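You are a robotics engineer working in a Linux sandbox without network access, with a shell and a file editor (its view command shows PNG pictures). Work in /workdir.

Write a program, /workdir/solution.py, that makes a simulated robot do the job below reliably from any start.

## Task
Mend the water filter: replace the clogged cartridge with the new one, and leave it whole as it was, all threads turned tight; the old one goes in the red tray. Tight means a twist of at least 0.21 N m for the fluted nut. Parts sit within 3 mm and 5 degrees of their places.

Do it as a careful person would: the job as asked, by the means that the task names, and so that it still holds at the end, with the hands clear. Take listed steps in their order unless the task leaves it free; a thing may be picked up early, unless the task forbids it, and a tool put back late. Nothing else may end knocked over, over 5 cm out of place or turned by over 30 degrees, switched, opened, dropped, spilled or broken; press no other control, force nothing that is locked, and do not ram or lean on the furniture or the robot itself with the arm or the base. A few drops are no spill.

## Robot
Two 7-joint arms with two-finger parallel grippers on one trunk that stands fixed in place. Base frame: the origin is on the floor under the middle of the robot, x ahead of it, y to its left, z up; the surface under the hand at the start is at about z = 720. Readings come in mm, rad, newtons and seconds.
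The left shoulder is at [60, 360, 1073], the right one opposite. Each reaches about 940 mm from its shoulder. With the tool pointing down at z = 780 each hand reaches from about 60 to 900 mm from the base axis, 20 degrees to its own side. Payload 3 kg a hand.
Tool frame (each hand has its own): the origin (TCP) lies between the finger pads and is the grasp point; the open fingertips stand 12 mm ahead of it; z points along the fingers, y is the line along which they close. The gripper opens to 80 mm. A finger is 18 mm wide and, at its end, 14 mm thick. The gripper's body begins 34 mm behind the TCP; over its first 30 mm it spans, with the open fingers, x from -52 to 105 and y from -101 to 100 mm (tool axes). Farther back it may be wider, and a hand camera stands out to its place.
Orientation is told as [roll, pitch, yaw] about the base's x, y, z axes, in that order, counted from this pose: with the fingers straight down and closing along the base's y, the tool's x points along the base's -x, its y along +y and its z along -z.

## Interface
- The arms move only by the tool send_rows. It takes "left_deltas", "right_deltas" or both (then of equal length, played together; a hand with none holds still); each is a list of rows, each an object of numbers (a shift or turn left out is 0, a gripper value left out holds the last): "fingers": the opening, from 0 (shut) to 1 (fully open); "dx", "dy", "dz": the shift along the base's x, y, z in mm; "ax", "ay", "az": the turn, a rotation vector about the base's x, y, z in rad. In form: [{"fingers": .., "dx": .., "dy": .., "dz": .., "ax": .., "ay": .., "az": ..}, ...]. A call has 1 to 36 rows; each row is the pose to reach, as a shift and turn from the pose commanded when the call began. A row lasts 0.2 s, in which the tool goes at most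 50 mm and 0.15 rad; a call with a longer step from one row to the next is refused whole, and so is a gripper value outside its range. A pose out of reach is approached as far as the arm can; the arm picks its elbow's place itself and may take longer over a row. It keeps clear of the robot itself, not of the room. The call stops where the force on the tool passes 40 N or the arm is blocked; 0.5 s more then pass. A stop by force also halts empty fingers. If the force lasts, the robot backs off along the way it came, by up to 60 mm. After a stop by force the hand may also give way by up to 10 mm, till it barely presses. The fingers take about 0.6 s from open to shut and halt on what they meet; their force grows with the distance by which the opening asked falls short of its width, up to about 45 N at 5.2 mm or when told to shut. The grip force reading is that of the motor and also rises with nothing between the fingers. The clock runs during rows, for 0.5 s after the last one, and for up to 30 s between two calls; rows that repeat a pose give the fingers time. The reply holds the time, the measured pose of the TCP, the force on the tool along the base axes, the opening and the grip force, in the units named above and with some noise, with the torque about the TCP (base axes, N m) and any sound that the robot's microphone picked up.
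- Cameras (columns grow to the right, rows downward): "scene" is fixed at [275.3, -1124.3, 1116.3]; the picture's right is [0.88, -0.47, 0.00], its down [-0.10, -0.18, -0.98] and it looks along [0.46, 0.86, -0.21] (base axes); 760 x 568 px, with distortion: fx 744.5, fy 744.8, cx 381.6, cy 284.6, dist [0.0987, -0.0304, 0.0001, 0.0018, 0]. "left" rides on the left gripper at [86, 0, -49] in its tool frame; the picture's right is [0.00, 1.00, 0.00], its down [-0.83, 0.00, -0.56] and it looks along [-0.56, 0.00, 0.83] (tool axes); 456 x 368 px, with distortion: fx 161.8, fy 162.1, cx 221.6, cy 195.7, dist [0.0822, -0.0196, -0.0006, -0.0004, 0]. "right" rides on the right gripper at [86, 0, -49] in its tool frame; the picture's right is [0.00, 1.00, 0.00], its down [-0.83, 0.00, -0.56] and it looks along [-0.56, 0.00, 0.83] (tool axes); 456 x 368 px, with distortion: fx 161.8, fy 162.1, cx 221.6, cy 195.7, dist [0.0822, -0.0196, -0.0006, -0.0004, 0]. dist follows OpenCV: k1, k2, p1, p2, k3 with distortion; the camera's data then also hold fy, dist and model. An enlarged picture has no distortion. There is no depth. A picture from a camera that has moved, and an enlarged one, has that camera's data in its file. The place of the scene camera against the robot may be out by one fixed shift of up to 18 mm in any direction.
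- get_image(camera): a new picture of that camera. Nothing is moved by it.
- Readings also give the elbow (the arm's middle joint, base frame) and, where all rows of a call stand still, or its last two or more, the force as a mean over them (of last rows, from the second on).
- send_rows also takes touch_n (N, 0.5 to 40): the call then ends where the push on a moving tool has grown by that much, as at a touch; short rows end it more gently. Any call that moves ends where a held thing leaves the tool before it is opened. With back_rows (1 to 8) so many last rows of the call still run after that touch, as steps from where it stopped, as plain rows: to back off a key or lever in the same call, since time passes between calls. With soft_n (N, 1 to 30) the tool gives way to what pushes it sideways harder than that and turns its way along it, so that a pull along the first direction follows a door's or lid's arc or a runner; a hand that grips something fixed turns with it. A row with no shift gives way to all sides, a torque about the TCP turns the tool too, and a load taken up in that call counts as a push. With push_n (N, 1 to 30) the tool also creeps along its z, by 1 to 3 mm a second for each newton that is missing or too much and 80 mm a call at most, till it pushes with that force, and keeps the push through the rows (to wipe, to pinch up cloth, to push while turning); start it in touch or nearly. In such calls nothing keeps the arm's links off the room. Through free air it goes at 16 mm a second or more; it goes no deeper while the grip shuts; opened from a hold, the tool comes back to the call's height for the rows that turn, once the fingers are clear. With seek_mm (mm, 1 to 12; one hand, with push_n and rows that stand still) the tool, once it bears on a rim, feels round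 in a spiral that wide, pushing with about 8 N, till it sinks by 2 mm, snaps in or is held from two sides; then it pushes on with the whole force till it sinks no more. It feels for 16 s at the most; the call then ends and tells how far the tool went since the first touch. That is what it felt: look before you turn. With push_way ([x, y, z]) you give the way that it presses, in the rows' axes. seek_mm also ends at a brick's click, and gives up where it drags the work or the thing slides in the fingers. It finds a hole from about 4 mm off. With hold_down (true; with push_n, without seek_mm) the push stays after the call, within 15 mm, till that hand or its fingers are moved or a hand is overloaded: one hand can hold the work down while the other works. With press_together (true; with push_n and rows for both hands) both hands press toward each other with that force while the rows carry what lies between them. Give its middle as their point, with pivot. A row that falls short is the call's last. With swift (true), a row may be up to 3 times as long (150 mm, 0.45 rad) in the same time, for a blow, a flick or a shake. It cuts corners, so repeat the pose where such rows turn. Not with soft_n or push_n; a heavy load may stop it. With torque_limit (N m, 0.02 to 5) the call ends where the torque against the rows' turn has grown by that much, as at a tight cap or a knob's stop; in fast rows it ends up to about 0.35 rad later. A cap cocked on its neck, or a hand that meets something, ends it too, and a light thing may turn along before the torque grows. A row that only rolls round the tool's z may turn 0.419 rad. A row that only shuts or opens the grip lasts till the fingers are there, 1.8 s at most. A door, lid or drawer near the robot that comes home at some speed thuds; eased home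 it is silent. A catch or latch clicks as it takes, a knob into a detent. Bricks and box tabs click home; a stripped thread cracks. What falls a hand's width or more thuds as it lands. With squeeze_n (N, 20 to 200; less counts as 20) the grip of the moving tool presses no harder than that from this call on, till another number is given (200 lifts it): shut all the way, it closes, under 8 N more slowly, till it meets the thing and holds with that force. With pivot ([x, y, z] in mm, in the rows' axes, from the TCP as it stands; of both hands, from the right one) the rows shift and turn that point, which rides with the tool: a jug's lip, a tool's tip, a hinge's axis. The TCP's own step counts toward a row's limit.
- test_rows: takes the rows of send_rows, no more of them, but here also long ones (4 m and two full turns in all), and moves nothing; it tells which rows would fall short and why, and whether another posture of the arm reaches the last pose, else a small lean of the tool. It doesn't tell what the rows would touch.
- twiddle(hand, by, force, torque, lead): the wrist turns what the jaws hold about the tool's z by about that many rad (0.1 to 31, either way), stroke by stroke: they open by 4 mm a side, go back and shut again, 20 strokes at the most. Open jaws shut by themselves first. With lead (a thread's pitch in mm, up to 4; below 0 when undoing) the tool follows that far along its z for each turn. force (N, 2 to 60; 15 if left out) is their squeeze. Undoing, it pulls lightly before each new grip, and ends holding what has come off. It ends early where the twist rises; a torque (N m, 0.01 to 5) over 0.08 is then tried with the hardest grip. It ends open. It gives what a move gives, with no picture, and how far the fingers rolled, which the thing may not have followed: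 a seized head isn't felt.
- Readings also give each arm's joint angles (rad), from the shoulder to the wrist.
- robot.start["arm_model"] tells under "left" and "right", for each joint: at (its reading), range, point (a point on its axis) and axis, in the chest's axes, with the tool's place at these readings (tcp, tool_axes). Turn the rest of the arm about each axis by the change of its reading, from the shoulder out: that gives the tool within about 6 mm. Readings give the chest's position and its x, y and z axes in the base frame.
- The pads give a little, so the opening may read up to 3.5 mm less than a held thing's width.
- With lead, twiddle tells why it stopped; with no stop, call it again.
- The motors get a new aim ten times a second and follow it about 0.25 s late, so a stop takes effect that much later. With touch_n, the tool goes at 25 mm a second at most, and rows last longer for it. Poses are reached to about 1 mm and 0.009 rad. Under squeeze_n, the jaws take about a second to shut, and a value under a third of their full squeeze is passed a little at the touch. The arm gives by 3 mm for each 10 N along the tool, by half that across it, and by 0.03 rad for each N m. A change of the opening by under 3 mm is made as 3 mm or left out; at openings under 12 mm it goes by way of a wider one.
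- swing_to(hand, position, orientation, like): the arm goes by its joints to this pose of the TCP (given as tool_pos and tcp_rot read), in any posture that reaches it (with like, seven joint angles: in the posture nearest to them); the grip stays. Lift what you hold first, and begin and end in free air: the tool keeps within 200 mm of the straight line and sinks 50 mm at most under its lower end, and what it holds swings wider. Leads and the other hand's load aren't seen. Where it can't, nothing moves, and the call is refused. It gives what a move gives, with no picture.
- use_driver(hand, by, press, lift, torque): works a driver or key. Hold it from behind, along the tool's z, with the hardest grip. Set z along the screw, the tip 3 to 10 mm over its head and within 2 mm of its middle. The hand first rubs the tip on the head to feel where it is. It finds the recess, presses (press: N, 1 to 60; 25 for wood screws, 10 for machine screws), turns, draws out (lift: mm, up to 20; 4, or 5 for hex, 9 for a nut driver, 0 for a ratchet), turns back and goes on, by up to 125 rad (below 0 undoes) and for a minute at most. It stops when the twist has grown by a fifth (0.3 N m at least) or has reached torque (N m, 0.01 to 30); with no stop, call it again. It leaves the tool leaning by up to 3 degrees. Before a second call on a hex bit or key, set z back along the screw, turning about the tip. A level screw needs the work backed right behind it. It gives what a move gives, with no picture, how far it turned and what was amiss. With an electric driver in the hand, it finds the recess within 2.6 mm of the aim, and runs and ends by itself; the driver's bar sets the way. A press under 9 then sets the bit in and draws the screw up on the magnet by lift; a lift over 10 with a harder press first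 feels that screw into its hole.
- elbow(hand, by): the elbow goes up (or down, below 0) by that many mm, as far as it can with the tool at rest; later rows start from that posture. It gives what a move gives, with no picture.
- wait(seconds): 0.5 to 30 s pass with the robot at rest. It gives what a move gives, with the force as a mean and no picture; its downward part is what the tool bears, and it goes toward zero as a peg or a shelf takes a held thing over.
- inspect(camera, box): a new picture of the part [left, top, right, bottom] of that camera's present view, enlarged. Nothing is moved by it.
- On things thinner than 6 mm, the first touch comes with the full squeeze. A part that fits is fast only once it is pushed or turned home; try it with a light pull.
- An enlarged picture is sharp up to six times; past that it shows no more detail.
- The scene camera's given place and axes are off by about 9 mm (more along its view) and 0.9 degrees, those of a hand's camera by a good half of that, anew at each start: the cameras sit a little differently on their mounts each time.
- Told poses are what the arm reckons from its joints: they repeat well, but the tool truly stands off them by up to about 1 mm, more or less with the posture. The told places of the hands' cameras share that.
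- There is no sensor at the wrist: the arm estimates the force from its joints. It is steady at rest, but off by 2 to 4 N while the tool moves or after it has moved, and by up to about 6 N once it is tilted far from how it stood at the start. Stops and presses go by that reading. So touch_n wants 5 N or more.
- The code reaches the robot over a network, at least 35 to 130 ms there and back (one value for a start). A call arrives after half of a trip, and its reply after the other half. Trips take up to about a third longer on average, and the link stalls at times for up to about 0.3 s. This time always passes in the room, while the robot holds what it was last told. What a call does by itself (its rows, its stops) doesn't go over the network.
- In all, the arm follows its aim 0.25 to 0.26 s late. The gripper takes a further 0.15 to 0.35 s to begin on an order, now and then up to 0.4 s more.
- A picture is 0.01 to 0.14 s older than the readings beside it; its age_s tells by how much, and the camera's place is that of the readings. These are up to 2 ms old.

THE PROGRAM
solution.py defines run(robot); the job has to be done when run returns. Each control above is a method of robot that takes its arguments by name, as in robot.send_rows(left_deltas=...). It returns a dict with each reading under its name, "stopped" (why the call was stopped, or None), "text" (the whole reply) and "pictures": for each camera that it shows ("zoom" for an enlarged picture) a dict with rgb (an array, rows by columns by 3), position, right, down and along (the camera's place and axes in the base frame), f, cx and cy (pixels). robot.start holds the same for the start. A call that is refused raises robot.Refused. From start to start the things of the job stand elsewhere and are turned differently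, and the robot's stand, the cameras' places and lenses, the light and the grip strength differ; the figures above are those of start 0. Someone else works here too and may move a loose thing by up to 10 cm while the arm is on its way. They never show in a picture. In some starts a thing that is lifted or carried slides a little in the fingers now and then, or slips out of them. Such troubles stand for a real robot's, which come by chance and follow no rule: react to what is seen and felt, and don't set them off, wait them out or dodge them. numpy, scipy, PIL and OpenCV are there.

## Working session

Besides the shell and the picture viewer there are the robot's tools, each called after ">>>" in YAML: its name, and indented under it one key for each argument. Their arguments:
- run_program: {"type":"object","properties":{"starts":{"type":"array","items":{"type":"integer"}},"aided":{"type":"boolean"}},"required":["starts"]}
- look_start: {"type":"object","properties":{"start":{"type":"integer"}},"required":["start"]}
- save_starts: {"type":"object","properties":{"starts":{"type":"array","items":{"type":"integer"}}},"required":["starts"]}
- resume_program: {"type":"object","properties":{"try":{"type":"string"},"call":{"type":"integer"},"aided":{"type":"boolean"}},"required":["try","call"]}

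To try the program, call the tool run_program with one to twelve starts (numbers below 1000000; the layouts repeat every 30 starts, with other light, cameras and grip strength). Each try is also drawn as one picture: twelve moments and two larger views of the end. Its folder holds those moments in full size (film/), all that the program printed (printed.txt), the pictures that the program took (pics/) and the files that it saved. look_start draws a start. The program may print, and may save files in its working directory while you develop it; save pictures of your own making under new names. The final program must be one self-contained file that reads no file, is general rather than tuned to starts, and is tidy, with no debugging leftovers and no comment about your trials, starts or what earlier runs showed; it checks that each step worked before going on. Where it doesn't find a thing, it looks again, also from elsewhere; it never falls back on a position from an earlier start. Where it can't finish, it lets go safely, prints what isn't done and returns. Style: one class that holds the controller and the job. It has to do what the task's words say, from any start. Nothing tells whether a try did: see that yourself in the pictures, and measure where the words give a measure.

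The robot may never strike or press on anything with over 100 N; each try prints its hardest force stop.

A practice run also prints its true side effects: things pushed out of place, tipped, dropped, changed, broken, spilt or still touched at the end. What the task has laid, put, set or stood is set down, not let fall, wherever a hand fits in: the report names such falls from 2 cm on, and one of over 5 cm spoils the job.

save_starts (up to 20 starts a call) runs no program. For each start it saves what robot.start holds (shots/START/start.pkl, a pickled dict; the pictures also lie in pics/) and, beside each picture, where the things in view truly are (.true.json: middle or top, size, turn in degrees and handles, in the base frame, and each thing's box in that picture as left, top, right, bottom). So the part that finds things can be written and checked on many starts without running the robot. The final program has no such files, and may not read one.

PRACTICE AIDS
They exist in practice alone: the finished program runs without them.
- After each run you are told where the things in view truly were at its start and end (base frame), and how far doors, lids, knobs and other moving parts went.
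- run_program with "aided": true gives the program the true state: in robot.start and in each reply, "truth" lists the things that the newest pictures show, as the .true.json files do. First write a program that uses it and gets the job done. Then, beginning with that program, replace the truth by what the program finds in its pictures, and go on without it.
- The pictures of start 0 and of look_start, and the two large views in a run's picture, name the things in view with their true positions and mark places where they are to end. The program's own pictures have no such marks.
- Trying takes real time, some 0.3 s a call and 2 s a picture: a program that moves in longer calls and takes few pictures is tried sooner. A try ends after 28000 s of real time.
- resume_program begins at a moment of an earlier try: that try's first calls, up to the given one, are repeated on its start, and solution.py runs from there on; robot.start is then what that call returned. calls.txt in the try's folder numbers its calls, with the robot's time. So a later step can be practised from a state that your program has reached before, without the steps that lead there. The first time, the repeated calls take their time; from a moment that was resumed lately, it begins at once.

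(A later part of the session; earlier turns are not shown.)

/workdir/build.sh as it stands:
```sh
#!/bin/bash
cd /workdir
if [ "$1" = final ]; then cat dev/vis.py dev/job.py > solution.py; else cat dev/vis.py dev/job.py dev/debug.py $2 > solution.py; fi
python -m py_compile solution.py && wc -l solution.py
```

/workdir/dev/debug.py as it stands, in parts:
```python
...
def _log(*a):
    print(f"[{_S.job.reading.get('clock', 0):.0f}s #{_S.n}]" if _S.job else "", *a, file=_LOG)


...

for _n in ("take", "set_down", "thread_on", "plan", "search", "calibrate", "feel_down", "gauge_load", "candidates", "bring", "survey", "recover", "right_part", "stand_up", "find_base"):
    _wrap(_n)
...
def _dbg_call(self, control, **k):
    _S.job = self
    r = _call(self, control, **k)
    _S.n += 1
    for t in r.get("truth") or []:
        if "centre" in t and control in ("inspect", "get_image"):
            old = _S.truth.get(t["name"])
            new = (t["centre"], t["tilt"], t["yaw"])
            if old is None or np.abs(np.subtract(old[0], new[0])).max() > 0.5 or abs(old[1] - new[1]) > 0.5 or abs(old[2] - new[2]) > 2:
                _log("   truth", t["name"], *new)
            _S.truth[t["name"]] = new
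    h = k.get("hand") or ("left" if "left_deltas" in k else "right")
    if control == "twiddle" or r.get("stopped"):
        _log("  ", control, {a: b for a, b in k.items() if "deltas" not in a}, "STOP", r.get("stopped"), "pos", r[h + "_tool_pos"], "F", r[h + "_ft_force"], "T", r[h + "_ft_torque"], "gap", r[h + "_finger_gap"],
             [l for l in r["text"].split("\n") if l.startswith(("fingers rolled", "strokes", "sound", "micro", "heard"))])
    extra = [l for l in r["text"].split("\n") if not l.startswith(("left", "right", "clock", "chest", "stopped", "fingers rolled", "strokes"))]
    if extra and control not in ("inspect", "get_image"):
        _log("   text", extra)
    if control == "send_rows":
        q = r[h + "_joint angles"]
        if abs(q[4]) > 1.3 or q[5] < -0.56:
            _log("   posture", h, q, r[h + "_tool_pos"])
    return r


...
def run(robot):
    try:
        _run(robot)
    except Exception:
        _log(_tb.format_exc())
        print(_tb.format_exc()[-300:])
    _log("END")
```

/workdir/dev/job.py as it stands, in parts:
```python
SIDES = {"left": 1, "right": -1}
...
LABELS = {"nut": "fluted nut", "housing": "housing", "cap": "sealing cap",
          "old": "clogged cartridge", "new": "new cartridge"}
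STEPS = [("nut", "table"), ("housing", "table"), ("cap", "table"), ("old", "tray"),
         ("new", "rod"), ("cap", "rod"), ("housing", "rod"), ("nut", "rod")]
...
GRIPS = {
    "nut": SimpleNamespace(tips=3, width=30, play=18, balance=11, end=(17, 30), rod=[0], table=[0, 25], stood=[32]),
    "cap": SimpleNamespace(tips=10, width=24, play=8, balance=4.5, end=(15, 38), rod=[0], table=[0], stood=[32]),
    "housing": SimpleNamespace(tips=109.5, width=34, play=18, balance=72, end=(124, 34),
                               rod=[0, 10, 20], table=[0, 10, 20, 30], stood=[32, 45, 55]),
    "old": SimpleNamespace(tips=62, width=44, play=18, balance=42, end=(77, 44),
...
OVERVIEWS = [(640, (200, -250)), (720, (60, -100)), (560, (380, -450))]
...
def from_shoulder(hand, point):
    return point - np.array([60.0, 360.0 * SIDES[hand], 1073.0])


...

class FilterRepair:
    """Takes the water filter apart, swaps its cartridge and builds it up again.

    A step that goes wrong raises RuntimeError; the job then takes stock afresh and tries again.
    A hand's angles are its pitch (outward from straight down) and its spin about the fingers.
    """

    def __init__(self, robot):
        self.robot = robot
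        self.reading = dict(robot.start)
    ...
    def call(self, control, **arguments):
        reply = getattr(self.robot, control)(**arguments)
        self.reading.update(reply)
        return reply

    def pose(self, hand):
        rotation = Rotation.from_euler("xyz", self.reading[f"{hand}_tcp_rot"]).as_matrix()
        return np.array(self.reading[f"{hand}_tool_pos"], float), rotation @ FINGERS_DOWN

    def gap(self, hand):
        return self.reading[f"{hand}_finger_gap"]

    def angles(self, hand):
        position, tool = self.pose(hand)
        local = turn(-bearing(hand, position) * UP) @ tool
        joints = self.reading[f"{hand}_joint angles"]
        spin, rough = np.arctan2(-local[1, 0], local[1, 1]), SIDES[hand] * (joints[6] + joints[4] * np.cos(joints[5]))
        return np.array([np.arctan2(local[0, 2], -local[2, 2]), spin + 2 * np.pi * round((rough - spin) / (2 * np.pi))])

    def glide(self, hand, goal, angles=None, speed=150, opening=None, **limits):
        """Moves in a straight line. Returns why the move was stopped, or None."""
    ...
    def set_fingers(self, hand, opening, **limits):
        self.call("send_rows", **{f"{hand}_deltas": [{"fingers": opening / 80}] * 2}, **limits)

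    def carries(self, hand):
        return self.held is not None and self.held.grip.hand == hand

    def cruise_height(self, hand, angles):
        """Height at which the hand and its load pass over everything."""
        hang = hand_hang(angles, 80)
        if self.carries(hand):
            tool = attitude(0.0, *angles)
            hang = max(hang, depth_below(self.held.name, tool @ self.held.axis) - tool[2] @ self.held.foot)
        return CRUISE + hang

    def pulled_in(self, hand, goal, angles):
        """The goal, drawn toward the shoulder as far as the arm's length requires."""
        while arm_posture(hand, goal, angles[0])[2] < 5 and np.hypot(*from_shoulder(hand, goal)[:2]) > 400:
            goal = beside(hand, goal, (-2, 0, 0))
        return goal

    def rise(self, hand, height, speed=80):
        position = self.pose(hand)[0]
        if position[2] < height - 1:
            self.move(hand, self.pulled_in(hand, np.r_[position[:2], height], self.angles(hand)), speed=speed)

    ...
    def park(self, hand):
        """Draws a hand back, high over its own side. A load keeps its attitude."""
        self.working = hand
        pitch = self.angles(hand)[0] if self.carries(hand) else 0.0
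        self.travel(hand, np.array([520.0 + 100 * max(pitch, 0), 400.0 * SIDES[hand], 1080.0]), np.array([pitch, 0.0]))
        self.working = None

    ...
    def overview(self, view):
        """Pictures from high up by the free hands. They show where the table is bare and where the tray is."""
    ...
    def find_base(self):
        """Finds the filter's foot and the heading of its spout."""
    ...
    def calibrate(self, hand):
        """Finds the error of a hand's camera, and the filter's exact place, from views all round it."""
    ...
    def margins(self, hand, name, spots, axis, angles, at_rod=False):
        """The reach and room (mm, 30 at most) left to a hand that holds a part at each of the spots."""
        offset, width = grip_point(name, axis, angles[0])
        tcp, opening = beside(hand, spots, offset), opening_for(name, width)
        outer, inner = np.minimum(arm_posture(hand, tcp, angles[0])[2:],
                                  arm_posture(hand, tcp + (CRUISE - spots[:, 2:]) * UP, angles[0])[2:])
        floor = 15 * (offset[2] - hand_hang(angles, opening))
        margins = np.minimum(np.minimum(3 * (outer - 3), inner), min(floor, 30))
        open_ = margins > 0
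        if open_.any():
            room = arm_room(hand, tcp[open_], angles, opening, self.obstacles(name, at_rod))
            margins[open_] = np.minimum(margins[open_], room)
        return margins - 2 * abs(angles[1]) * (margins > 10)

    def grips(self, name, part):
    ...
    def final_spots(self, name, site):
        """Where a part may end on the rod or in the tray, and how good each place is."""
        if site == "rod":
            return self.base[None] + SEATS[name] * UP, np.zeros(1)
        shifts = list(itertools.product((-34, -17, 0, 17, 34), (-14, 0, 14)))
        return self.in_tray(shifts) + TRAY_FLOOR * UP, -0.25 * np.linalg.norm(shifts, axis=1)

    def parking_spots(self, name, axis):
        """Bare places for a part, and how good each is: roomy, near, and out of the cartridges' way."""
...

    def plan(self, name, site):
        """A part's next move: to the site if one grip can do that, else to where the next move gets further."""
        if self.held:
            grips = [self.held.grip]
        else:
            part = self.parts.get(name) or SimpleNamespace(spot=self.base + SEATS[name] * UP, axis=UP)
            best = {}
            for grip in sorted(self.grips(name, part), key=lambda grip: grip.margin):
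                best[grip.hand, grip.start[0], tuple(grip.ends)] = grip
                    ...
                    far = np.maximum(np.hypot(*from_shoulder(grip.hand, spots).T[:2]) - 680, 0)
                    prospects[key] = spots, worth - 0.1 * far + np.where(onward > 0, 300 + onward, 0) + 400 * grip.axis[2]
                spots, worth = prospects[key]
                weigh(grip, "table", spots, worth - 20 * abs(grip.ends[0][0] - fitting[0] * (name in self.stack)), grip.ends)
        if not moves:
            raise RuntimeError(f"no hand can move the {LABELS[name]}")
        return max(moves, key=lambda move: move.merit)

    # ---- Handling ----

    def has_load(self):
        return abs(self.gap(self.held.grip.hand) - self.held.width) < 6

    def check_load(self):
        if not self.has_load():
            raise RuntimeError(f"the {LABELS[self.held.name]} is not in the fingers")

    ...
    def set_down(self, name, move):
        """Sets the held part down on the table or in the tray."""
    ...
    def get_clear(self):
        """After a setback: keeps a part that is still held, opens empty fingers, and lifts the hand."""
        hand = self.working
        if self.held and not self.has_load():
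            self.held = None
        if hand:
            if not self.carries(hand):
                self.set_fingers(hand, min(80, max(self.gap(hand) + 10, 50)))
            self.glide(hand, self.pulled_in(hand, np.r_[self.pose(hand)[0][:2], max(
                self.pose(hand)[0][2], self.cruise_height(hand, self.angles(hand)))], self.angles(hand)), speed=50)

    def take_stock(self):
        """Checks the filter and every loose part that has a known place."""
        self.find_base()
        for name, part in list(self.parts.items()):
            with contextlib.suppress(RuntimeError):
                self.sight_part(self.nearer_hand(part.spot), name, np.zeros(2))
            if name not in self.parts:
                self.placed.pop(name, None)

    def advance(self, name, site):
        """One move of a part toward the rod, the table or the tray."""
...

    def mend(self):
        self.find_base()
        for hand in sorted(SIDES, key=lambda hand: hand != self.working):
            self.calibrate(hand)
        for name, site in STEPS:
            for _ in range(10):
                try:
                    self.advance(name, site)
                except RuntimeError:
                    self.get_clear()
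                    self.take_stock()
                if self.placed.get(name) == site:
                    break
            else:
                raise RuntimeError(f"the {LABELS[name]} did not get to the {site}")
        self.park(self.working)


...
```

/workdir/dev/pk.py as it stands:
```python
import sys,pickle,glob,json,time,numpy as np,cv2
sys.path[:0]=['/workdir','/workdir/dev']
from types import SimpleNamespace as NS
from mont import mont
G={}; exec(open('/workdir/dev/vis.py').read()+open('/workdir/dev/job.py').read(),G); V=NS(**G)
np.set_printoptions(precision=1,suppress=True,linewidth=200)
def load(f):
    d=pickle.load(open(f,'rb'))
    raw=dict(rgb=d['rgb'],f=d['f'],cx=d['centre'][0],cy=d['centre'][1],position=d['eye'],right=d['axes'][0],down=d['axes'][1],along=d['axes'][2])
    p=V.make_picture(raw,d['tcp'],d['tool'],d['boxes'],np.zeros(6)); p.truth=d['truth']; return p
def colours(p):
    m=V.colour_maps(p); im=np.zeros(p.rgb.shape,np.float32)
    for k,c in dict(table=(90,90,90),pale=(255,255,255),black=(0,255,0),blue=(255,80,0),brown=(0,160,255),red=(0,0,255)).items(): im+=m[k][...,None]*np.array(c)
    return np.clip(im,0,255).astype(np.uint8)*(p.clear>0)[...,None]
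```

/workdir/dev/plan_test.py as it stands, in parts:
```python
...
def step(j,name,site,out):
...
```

```bash
cd /workdir; python - <<'EOF'
s=open('dev/job.py').read()

s=s.replace('''        reply = getattr(self.robot, control)(**arguments)
        self.reading.update(reply)''','''        try:
            reply = getattr(self.robot, control)(**arguments)
        except self.robot.Refused as refusal:
            raise RuntimeError(f"the robot refused a call ({refusal})") from refusal
        self.reading.update(reply)''')

s=s.replace('''        return margins - 2 * abs(angles[1]) * (margins > 10)
''','''        return margins
''')

a=s.index('    def plan(self, name, site):'); b=s.index('    # ---- Handling ----')
s=s[:a]+'''    def best_move(self, name, grip, site, spots, worth, ends):
        """The best spot and hand angles at which to put down a part that is held with this grip."""
        best = SimpleNamespace(merit=-np.inf, margin=-1)
        usual = np.radians(GRIPS[name].rod[0]) if site == "rod" or name in self.stack else 0
        for end in ends:
            margins = self.margins(grip.hand, name, spots, grip.axis, end, site == "rod")
            strain = 20 * abs(end[0] - usual) + 3 * abs(end[1]) + 3 * abs(grip.start[1])
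            merits = np.where(margins > 0, worth + comfort(margins) + comfort(grip.margin) - strain, -np.inf)
            if len(spots) and merits.max() > best.merit:
                k = merits.argmax()
                best = SimpleNamespace(grip=grip, site=site, spot=spots[k], angles=np.array(end), merit=merits[k],
                                       margin=min(margins[k], grip.margin))
        return best

    def direct_moves(self, name, site, grips):
        for grip in grips:
            if site != "table" and grip.axis[2] > 0.9:
                ends = [end for end in grip.ends if site == "tray"
                        or (end[1] == 0 and round(np.degrees(end[0])) in GRIPS[name].rod)]
                yield self.best_move(name, grip, site, *self.final_spots(name, site), ends)

    def table_moves(self, name, grips):
        prospects = {}
        for grip in grips:
            key = (grip.hand, *np.round(grip.axis, 2))
            if key not in prospects:
                spots, worth = self.parking_spots(name, grip.axis)
                onward = self.onward(grip.hand, name, spots, grip.axis)
                far = np.maximum(np.hypot(*from_shoulder(grip.hand, spots).T[:2]) - 680, 0)
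                prospects[key] = spots, worth - 0.1 * far + np.where(onward > 0, 300 + comfort(onward), 0)
            spots, worth = prospects[key]
            yield self.best_move(name, grip, "table", spots, worth + 400 * grip.axis[2], grip.ends)

    def plan(self, name, site):
        """A part's next move: to the site if one grip does that well, else to where the next move gets further."""
        if self.held:
            grips = [self.held.grip]
        else:
            part = self.parts.get(name) or SimpleNamespace(spot=self.base + SEATS[name] * UP, axis=UP)
            ranked = sorted(self.grips(name, part), key=lambda grip: grip.margin - 3 * abs(grip.start[1]))
            grips = list({(grip.hand, grip.start[0], tuple(grip.ends)): grip for grip in ranked}.values())
        none = SimpleNamespace(merit=-np.inf, margin=-1)
        move = max(self.direct_moves(name, site, grips), key=lambda move: move.merit, default=none)
        if move.margin < 8:
            detour = max(self.table_moves(name, grips), key=lambda move: move.merit, default=none)
            if move.margin < 0 or (detour.margin > move.margin + 4 and self.onward(
                    detour.grip.hand, name, detour.spot[None], detour.grip.axis)[0] > move.margin + 4):
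                move = detour
        if move.margin < 0:
            raise RuntimeError(f"no hand can move the {LABELS[name]}")
        return move

'''+s[b:]

s=s.replace('''class FilterRepair:
''','''def comfort(margin):
    """The worth of a margin: the first few millimetres count most."""
    return margin + 5 * np.minimum(margin, 10)


class FilterRepair:
''')

a=s.index('    def mend(self):')
s=s[:a]+'''    def prepare(self):
        """Finds the filter and the tray, and calibrates both hand cameras on the filter."""
        self.find_base()
        for hand in sorted(SIDES, key=lambda hand: hand != self.working):
            if not self.mount_errors[hand].any():
                self.calibrate(hand)
        for view in OVERVIEWS:
            if self.tray is None:
                self.overview(view)
        if self.tray is None:
            raise RuntimeError("the red tray was not found")

    def persist(self, step, attempts):
        """Carries out a step; after a setback it takes stock and tries again."""
        for attempt in range(attempts):
            try:
                if attempt:
                    self.get_clear()
                    self.take_stock()
                return step()
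            except RuntimeError as setback:
                last = setback
        raise last

    def bring(self, name, site):
        for _ in range(8):
            if self.placed.get(name) == site:
                return
            self.advance(name, site)
        raise RuntimeError(f"the {LABELS[name]} does not get to the {site}")

    def withdraw(self):
        """Sets down what is still held and draws the hand back."""
        with contextlib.suppress(RuntimeError):
            self.get_clear()
            if self.held:
                self.set_down(self.held.name, self.plan(self.held.name, "table"))
        with contextlib.suppress(RuntimeError):
            if self.working:
                self.park(self.working)

    def mend(self):
        steps = list(STEPS)
        try:
            self.persist(self.prepare, 3)
            while steps:
                self.persist(lambda: self.bring(*steps[0]), 8)
                steps.pop(0)
        except RuntimeError as setback:
            print(f"Stopped: {setback}. Not done:", ", ".join(f"{LABELS[name]} to the {site}" for name, site in steps))
        self.withdraw()


def run(robot):
    FilterRepair(robot).mend()
'''
s=s.replace('''        """Checks the filter and every loose part that has a known place."""
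        self.find_base()
''','''        """Checks the filter and every loose part that has a known place."""
        if self.base is not None:
            self.find_base()
''')
s=s.replace('''        if hand:
            if not self.carries(hand):
                self.set_fingers(hand, min(80, max(self.gap(hand) + 10, 50)))
            self.glide(hand, self.pulled_in(hand, np.r_[self.pose(hand)[0][:2], max(
                self.pose(hand)[0][2], self.cruise_height(hand, self.angles(hand)))], self.angles(hand)), speed=50)
''','''        if hand:
            if not self.carries(hand):
                self.set_fingers(hand, min(80, max(self.gap(hand) + 10, 50)))
            self.rise(hand, self.cruise_height(hand, self.angles(hand)), speed=50)
''')
open('dev/job.py','w').write(s)
EOF
cd dev; python plan_test.py
```

```text
0 disc 0.94/0.48 3 nut>ta:L0 hou>ta:L0 cap>ta:L0 old>tr:R45 new>ro:L45 cap>ro:L0 hou>ro:L0 nut>ro:L0 5.3
1 disc 0.93/0.59 12 nut>ta:R0 hou>ta:R0 cap>ta:L0 old>tr:R45 new>ro:L45 cap>ro:L0 hou>ro:L0 nut>ro:R0 9.1
2 disc 0.95/0.73 7 nut>ta:L0 hou>ta:L0 cap>ta:L0 old>tr:R40m8 new>ta:L15m10 new>ro:R40m8 cap>ro:L0 hou>ro:L0 nut>ro:L0 6.8
3 disc 0.91/0.71 6 nut>ta:R0 hou>ta:R0 cap>ta:R0 old>tr:L45 new>ro:L45 cap>ro:R0 hou>ro:R0 nut>ro:R0 8.5
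4 disc 0.91/0.73 15 nut>ta:L0 hou>ta:L0 cap>ta:L0 old>tr:L45 new>ro:L45 cap>ro:L0 hou>ro:L0 nut>ro:L0 5.3
5 disc 0.95/0.64 5 nut>ta:L0 hou>ta:L0 cap>ta:L0 old>tr:L45 new>ta:L25m6 new>ro:L40 cap>ro:L0 hou>ro:L0 nut>ro:L0 5.3
6 disc 0.91/0.67 3 nut>ta:L0 hou>ta:L0 cap>ta:L0 old>tr:L45 new>ro:L45 cap>ro:L0 hou>ro:L0 nut>ro:L0 5.7
7 disc 0.96/0.70 5 nut>ta:R0 hou>ta:R0 cap>ta:L0 old>tr:R40m16 new>ro:L45m14 cap>ro:L0 hou>ro:R0 nut>ro:R0 8.1
8 disc 0.94/0.67 21 nut>ta:R0 hou>ta:R10 cap>ta:R0 old>tr:R45 new>ro:L45 cap>ro:R0 hou>ro:R10 nut>ro:R0 6.4
9 disc 0.97/0.80 6 nut>ta:L0 hou>ta:L10 cap>ta:L0 old>tr:L40 new>ro:R45m17 cap>ro:L0 hou>ro:L10 nut>ro:L0 5.0
10 disc 0.89/0.57 15 nut>ta:L0 hou>ta:L10 cap>ta:L0 old>tr:R40m20 new>ro:L45 cap>ro:L0 hou>ro:L10 nut>ro:L0 3.9
11 disc 0.91/0.70 13 nut>ta:R0 hou>ta:R10 cap>ta:R0 old>ta:L40 old>tr:R0 new>ro:L40 cap>ro:R0 hou>ro:L10 nut>ro:R0 9.1
12 disc 0.95/0.39 2 nut>ta:R0 hou>ta:R0 cap>ta:R0 old>ta:L45 old>tr:R0 new>ro:L45 cap>ro:R0 hou>ro:R0 nut>ro:R0 4.9
13 disc 0.92/0.65 10 nut>ta:R0m9 hou>ta:R10 cap>ta:R0m8 old>tr:R45 new>ro:L40 cap>ro:R0m8 hou>ro:R10 nut>ro:R0m9 6.0
14 disc 0.90/0.66 5 nut>ta:L0 hou>ta:L0 cap>ta:L0 old>tr:R45m18 new>ro:R45m18 cap>ro:L0 hou>ro:L0 nut>ro:L0 6.5
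15 disc 0.95/0.55 1 nut>ta:L0 hou>ta:R0 cap>ta:L0 old>tr:R40m9 new>ro:L45 cap>ro:L0 hou>ro:R0 nut>ro:L0 8.4
16 disc 0.90/0.78 22 nut>ta:L0 hou>ta:R10 cap>ta:L0 old>ta:L40 old>tr:R35 new>ro:L45 cap>ro:L0 hou>ro:L0 nut>ro:L0 5.6
17 disc 0.96/0.72 10 nut>ta:L0 hou>ta:R0 cap>ta:R0 old>tr:L45 new>ro:L45 cap>ro:R0 hou>ro:R0 nut>ro:L0 7.9
18 disc 0.96/0.93 11 nut>ta:L0 hou>ta:R0 cap>ta:L0 old>tr:R40 new>ro:R45 cap>ro:L0 hou>ro:L0 nut>ro:L0 8.9
19 disc 0.91/0.54 4 nut>ta:L0 hou>ta:L0 cap>ta:L0 old>tr:R40 new>ro:L45 cap>ro:L0 hou>ro:L0 nut>ro:L0 5.1
20 disc 0.95/0.66 12 nut>ta:L0 hou>ta:L10 cap>ta:L0 old>tr:R45 new>ro:R45 cap>ro:L0 hou>ro:L10 nut>ro:L0 6.2
21 disc 0.96/0.50 5 nut>ta:R0 hou>ta:R0 cap>ta:L0 old>tr:R40 new>ro:R45 cap>ro:L0 hou>ro:L0 nut>ro:R0 9.4
22 disc 0.94/0.60 11 nut>ta:L0 hou>ta:L0 cap>ta:L0 old>ta:L45 old>tr:R0 new>ro:L45 cap>ro:L0 hou>ro:L0 nut>ro:L0 3.7
23 disc 0.95/0.60 4 nut>ta:L0 hou>ta:R10 cap>ta:L0 old>ta:L45 old>tr:R0 new>ro:L45 cap>ro:L0 hou>ro:L0 nut>ro:L0 9.9
24 disc 0.97/0.74 8 nut>ta:R0 hou>ta:R10 cap>ta:L0 old>tr:R45 new>ro:L45 cap>ro:L0 hou>ro:L0 nut>ro:R0 8.6
25 disc 0.96/0.73 14 nut>ta:L0 hou>ta:L10 cap>ta:R0 old>tr:L45 new>ro:L40 cap>ro:R0 hou>ro:L10 nut>ro:L0 8.8
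26 disc 0.93/0.62 4 nut>ta:L0 hou>ta:R0 cap>ta:L0 old>tr:R45 new>ro:L45 cap>ro:L0 hou>ro:R0 nut>ro:L0 7.7
27 disc 0.94/0.89 9 nut>ta:L0 hou>ta:L0 cap>ta:L0 old>tr:L45 new>ro:L40 cap>ro:L0 hou>ro:L0 nut>ro:L0 4.9
28 disc 0.96/0.63 9 nut>ta:L0 hou>ta:L0 cap>ta:L0 old>tr:L45 new>ro:L45 cap>ro:L0 hou>ro:L0 nut>ro:L0 4.5
29 disc 0.94/0.50 6 nut>ta:R0 hou>ta:L0 cap>ta:L0 old>ta:L40 old>tr:R0 new>ro:L40 cap>ro:L0 hou>ro:L0 nut>ro:R0 7.4
```

```bash
cd /workdir; python - <<'EOF'
s=open('dev/debug.py').read()
s=s.replace('''("take", "set_down", "thread_on", "plan", "search", "calibrate", "feel_down", "gauge_load", "candidates", "bring", "survey", "recover", "right_part", "stand_up", "find_base")''','''("take", "set_down", "thread_on", "plan", "search", "calibrate", "feel_down", "gauge_load", "bring", "identify", "tighten", "take_stock", "find_base", "get_clear", "sight_part", "withdraw")''')
s=s.replace('''        if abs(q[4]) > 1.3 or q[5] < -0.56:
            _log("   posture", h, q, r[h + "_tool_pos"])''','''        if abs(q[4]) > 0.5 or q[5] < -0.56 or abs(q[2]) > 0.6:
            _log("   posture", h, q, r[h + "_tool_pos"], r[h + "_elbow"])''')
s=s.replace('''    _log("END")''','''    _log("END")
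    import os
    _log(os.getcwd())''')
open('dev/debug.py','w').write(s)
EOF
./build.sh; ls runs | tail -3
```

```text
1373 solution.py
011_start7
011_start9
012_start9
```

>>> run_program:
  starts: [0,2,5,13,17,22,11,18,27,29]
  aided: true

```text
start 0: the program ran to its end; ended at 740 s after 255 calls; force stops 0; side effects: none; picture: runs/013_start0/film.png
truly, at the start (base frame, mm): water filter base middle [756.0, 48.0, 802.0], turned -88.0 degrees; new cartridge middle [869.0, 198.0, 762.0], turned 126.0 degrees; sealing cap middle [742.0, 68.0, 840.0], turned -88.0 degrees; clear filter housing middle [742.0, 68.0, 810.0], turned -88.0 degrees; fluted nut middle [742.0, 68.0, 880.0], turned -88.0 degrees; clogged cartridge middle [742.0, 68.0, 790.0], turned -88.0 degrees; scrap top [787.0, -285.0, 724.0], turned -63.0 degrees; red tray middle [787.0, -285.0, 735.0], turned -63.0 degrees
truly, at the end (base frame, mm): water filter base middle [756.0, 48.0, 802.0], turned -88.0 degrees; new cartridge middle [742.0, 68.0, 790.0], turned 117.0 degrees; sealing cap middle [742.0, 67.0, 840.0], turned -91.0 degrees; clear filter housing middle [742.0, 67.0, 810.0], turned -87.0 degrees; fluted nut middle [742.0, 68.0, 880.0], turned -98.0 degrees; clogged cartridge middle [787.0, -287.0, 766.0], turned -114.0 degrees; scrap top [787.0, -285.0, 724.0], turned -63.0 degrees

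start 2: the program ran to its end; ended at 1238 s after 392 calls; force stops 0; side effects: none; picture: runs/013_start2/film.png
truly, at the start (base frame, mm): water filter base middle [690.0, 226.0, 802.0], turned -147.0 degrees; new cartridge middle [885.0, 171.0, 762.0], turned -115.0 degrees; sealing cap middle [700.0, 248.0, 840.0], turned -147.0 degrees; clear filter housing middle [700.0, 248.0, 810.0], turned -147.0 degrees; fluted nut middle [700.0, 248.0, 880.0], turned -147.0 degrees; clogged cartridge middle [700.0, 248.0, 790.0], turned -147.0 degrees; scrap top [833.0, -208.0, 724.0], turned -117.0 degrees
truly, at the end (base frame, mm): water filter base middle [690.0, 226.0, 802.0], turned -147.0 degrees; new cartridge middle [700.0, 247.0, 790.0], turned -115.0 degrees; sealing cap middle [700.0, 248.0, 840.0], turned -148.0 degrees; clear filter housing middle [699.0, 247.0, 810.0], turned -149.0 degrees; fluted nut middle [700.0, 248.0, 880.0], turned 68.0 degrees; clogged cartridge middle [837.0, -206.0, 766.0], turned 173.0 degrees; scrap top [833.0, -208.0, 724.0], turned -117.0 degrees
636s #285 thread_on: the fluted nut does not go over the rod
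844s #332 tighten: the nut did not become tight

start 5: the program ran to its end; ended at 772 s after 278 calls; force stops 0; side effects: none; picture: runs/013_start5/film.png
truly, at the start (base frame, mm): water filter base middle [741.0, 154.0, 802.0], turned -106.0 degrees; new cartridge middle [927.0, 265.0, 762.0], turned 29.0 degrees; sealing cap middle [734.0, 177.0, 840.0], turned -106.0 degrees; clear filter housing middle [734.0, 177.0, 810.0], turned -106.0 degrees; fluted nut middle [734.0, 177.0, 880.0], turned -106.0 degrees; clogged cartridge middle [734.0, 177.0, 790.0], turned -106.0 degrees; scrap top [790.0, -169.0, 724.0], turned -77.0 degrees
truly, at the end (base frame, mm): water filter base middle [741.0, 154.0, 802.0], turned -106.0 degrees; new cartridge middle [734.0, 177.0, 790.0], turned 18.0 degrees; sealing cap middle [735.0, 177.0, 840.0], turned -106.0 degrees; clear filter housing middle [734.0, 177.0, 810.0], turned -105.0 degrees; fluted nut middle [734.0, 177.0, 880.0], turned -141.0 degrees; clogged cartridge middle [775.0, -173.0, 766.0], turned -130.0 degrees; scrap top [790.0, -169.0, 724.0], turned -77.0 degrees

start 13: the program ran to its end; ended at 847 s after 393 calls; force stops 0; side effects: none; picture: runs/013_start13/film.png
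truly, at the start (base frame, mm): water filter base middle [805.0, -16.0, 802.0], turned -38.0 degrees; new cartridge middle [721.0, 289.0, 762.0], turned -176.0 degrees; sealing cap middle [781.0, -14.0, 840.0], turned -38.0 degrees; clear filter housing middle [781.0, -14.0, 810.0], turned -38.0 degrees; fluted nut middle [781.0, -14.0, 880.0], turned -38.0 degrees; clogged cartridge middle [781.0, -14.0, 790.0], turned -38.0 degrees; scrap top [865.0, -314.0, 724.0], turned -114.0 degrees
truly, at the end (base frame, mm): water filter base middle [805.0, -16.0, 802.0], turned -38.0 degrees; new cartridge middle [721.0, 289.0, 762.0], turned -176.0 degrees; sealing cap middle [584.0, -339.0, 727.0], turned -44.0 degrees; clear filter housing middle [703.0, -174.0, 782.0], turned -51.0 degrees; fluted nut middle [647.0, -55.0, 728.0], turned 140.0 degrees; clogged cartridge middle [781.0, -14.0, 790.0], turned -37.0 degrees; scrap top [865.0, -314.0, 724.0], turned -114.0 degrees
334s #103 set_down: a move of the right hand failed (stopped in row 5 (right hand): the held thing left the tool; the commanded pose is now the measured one)
448s #170 take: the hand met something over the sealing cap
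513s #207 take: the hand met something over the sealing cap
575s #242 take: the hand met something over the sealing cap
642s #279 take: the hand met something over the sealing cap
708s #316 take: the hand met something over the sealing cap
774s #353 take: the hand met something over the sealing cap
839s #390 take: the hand met something over the sealing cap
Stopped: the hand met something over the sealing cap. Not done: sealing cap to the table, clogged cartridge to the tray, new cartridge to the rod, sealing cap to the rod, housing to the rod, fluted nut to the rod

start 17: the program ran to its end; ended at 764 s after 268 calls; force stops 0; side effects: none; picture: runs/013_start17/film.png
truly, at the start (base frame, mm): water filter base middle [761.0, -26.0, 802.0], turned -48.0 degrees; new cartridge middle [764.0, 221.0, 762.0], turned -36.0 degrees; sealing cap middle [738.0, -20.0, 840.0], turned -48.0 degrees; clear filter housing middle [738.0, -20.0, 810.0], turned -48.0 degrees; fluted nut middle [738.0, -20.0, 880.0], turned -48.0 degrees; clogged cartridge middle [738.0, -20.0, 790.0], turned -48.0 degrees; scrap top [660.0, -296.0, 724.0], turned -68.0 degrees; red tray middle [660.0, -296.0, 735.0], turned -68.0 degrees
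truly, at the end (base frame, mm): water filter base middle [761.0, -26.0, 802.0], turned -48.0 degrees; new cartridge middle [738.0, -20.0, 790.0], turned -53.0 degrees; sealing cap middle [738.0, -20.0, 840.0], turned -43.0 degrees; clear filter housing middle [737.0, -20.0, 810.0], turned -45.0 degrees; fluted nut middle [738.0, -20.0, 880.0], turned -66.0 degrees; clogged cartridge middle [665.0, -300.0, 766.0], turned -68.0 degrees; scrap top [660.0, -296.0, 724.0], turned -68.0 degrees; red tray middle [660.0, -296.0, 735.0], turned -68.0 degrees

start 22: the program ran to its end; ended at 956 s after 369 calls; force stops 0; side effects: none; picture: runs/013_start22/film.png
truly, at the start (base frame, mm): water filter base middle [803.0, 180.0, 802.0], turned -126.0 degrees; new cartridge middle [795.0, -86.0, 762.0], turned 79.0 degrees; sealing cap middle [804.0, 204.0, 840.0], turned -126.0 degrees; clear filter housing middle [804.0, 204.0, 810.0], turned -126.0 degrees; fluted nut middle [804.0, 204.0, 880.0], turned -126.0 degrees; clogged cartridge middle [804.0, 204.0, 790.0], turned -126.0 degrees; scrap top [769.0, -412.0, 724.0], turned -100.0 degrees
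truly, at the end (base frame, mm): water filter base middle [803.0, 180.0, 802.0], turned -126.0 degrees; new cartridge middle [804.0, 204.0, 790.0], turned 101.0 degrees; sealing cap middle [805.0, 204.0, 840.0], turned -125.0 degrees; clear filter housing middle [805.0, 204.0, 810.0], turned -124.0 degrees; fluted nut middle [805.0, 204.0, 880.0], turned -137.0 degrees; clogged cartridge middle [767.0, -415.0, 766.0], turned -177.0 degrees; scrap top [769.0, -412.0, 724.0], turned -100.0 degrees; red tray middle [769.0, -412.0, 735.0], turned -100.0 degrees
313s #78 take: a move of the left hand failed (stopped in row 4 (left hand): the held thing left the tool; the commanded pose is now the measured one)
603s #244 thread_on: the new cartridge does not go over the rod

start 11: the program ran to its end; ended at 729 s after 251 calls; force stops 0; side effects: none; picture: runs/013_start11/film.png
truly, at the start (base frame, mm): water filter base middle [787.0, -25.0, 802.0], turned -43.0 degrees; new cartridge middle [730.0, 259.0, 762.0], turned 77.0 degrees; sealing cap middle [764.0, -20.0, 840.0], turned -43.0 degrees; clear filter housing middle [764.0, -20.0, 810.0], turned -43.0 degrees; fluted nut middle [764.0, -20.0, 880.0], turned -43.0 degrees; clogged cartridge middle [764.0, -20.0, 790.0], turned -43.0 degrees; scrap top [794.0, -267.0, 724.0], turned -54.0 degrees
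truly, at the end (base frame, mm): water filter base middle [787.0, -25.0, 802.0], turned -43.0 degrees; new cartridge middle [764.0, -20.0, 790.0], turned 57.0 degrees; sealing cap middle [764.0, -21.0, 840.0], turned -43.0 degrees; clear filter housing middle [764.0, -21.0, 810.0], turned -35.0 degrees; fluted nut middle [764.0, -21.0, 880.0], turned 128.0 degrees; clogged cartridge middle [776.0, -265.0, 766.0], turned -61.0 degrees; scrap top [794.0, -267.0, 724.0], turned -54.0 degrees

start 18: the program ran to its end; ended at 1307 s after 550 calls; force stops 0; side effects: none; picture: runs/013_start18/film.png
truly, at the start (base frame, mm): water filter base middle [717.0, -3.0, 802.0], turned -26.0 degrees; new cartridge middle [675.0, 197.0, 762.0], turned 112.0 degrees; sealing cap middle [693.0, -6.0, 840.0], turned -26.0 degrees; clear filter housing middle [693.0, -6.0, 810.0], turned -26.0 degrees; fluted nut middle [693.0, -6.0, 880.0], turned -26.0 degrees; clogged cartridge middle [693.0, -6.0, 790.0], turned -26.0 degrees; scrap top [717.0, -319.0, 724.0], turned -95.0 degrees; red tray middle [717.0, -319.0, 735.0], turned -95.0 degrees
truly, at the end (base frame, mm): water filter base middle [718.0, -3.0, 802.0], turned -26.0 degrees; new cartridge middle [693.0, -6.0, 790.0], turned 97.0 degrees; sealing cap middle [694.0, -6.0, 840.0], turned -24.0 degrees; clear filter housing middle [694.0, -6.0, 810.0], turned -21.0 degrees; fluted nut middle [694.0, -6.0, 880.0], turned 123.0 degrees; clogged cartridge middle [717.0, -320.0, 766.0], turned -52.0 degrees; scrap top [717.0, -319.0, 724.0], turned -95.0 degrees; red tray middle [717.0, -319.0, 735.0], turned -95.0 degrees
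266s #144 find_base: the filter was not found

start 27: the program ran to its end; ended at 869 s after 346 calls; force stops 0; side effects: none; picture: runs/013_start27/film.png
truly, at the start (base frame, mm): water filter base middle [782.0, 69.0, 802.0], turned -113.0 degrees; new cartridge middle [709.0, 237.0, 762.0], turned 66.0 degrees; sealing cap middle [778.0, 93.0, 840.0], turned -113.0 degrees; clear filter housing middle [778.0, 93.0, 810.0], turned -113.0 degrees; fluted nut middle [778.0, 93.0, 880.0], turned -113.0 degrees; clogged cartridge middle [778.0, 93.0, 790.0], turned -113.0 degrees; scrap top [716.0, -191.0, 724.0], turned -119.0 degrees
truly, at the end (base frame, mm): water filter base middle [782.0, 69.0, 802.0], turned -113.0 degrees; new cartridge middle [778.0, 93.0, 790.0], turned 52.0 degrees; sealing cap middle [779.0, 93.0, 840.0], turned -113.0 degrees; clear filter housing middle [779.0, 93.0, 810.0], turned -113.0 degrees; fluted nut middle [778.0, 93.0, 880.0], turned -153.0 degrees; clogged cartridge middle [720.0, -192.0, 766.0], turned -133.0 degrees; scrap top [716.0, -191.0, 724.0], turned -119.0 degrees
642s #294 thread_on: the fluted nut does not go over the rod

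start 29: the program ran to its end; ended at 768 s after 272 calls; force stops 0; side effects: none; picture: runs/013_start29/film.png
truly, at the start (base frame, mm): water filter base middle [677.0, 122.0, 802.0], turned -103.0 degrees; new cartridge middle [733.0, 282.0, 762.0], turned -8.0 degrees; sealing cap middle [668.0, 145.0, 840.0], turned -103.0 degrees; clear filter housing middle [668.0, 145.0, 810.0], turned -103.0 degrees; fluted nut middle [668.0, 145.0, 880.0], turned -103.0 degrees; clogged cartridge middle [668.0, 145.0, 790.0], turned -103.0 degrees; scrap top [802.0, -195.0, 724.0], turned -120.0 degrees
truly, at the end (base frame, mm): water filter base middle [677.0, 122.0, 802.0], turned -103.0 degrees; new cartridge middle [668.0, 144.0, 790.0], turned -21.0 degrees; sealing cap middle [668.0, 145.0, 840.0], turned -95.0 degrees; clear filter housing middle [668.0, 144.0, 810.0], turned -102.0 degrees; fluted nut middle [668.0, 145.0, 880.0], turned -107.0 degrees; clogged cartridge middle [803.0, -197.0, 766.0], turned -136.0 degrees; scrap top [802.0, -195.0, 724.0], turned -120.0 degrees
```

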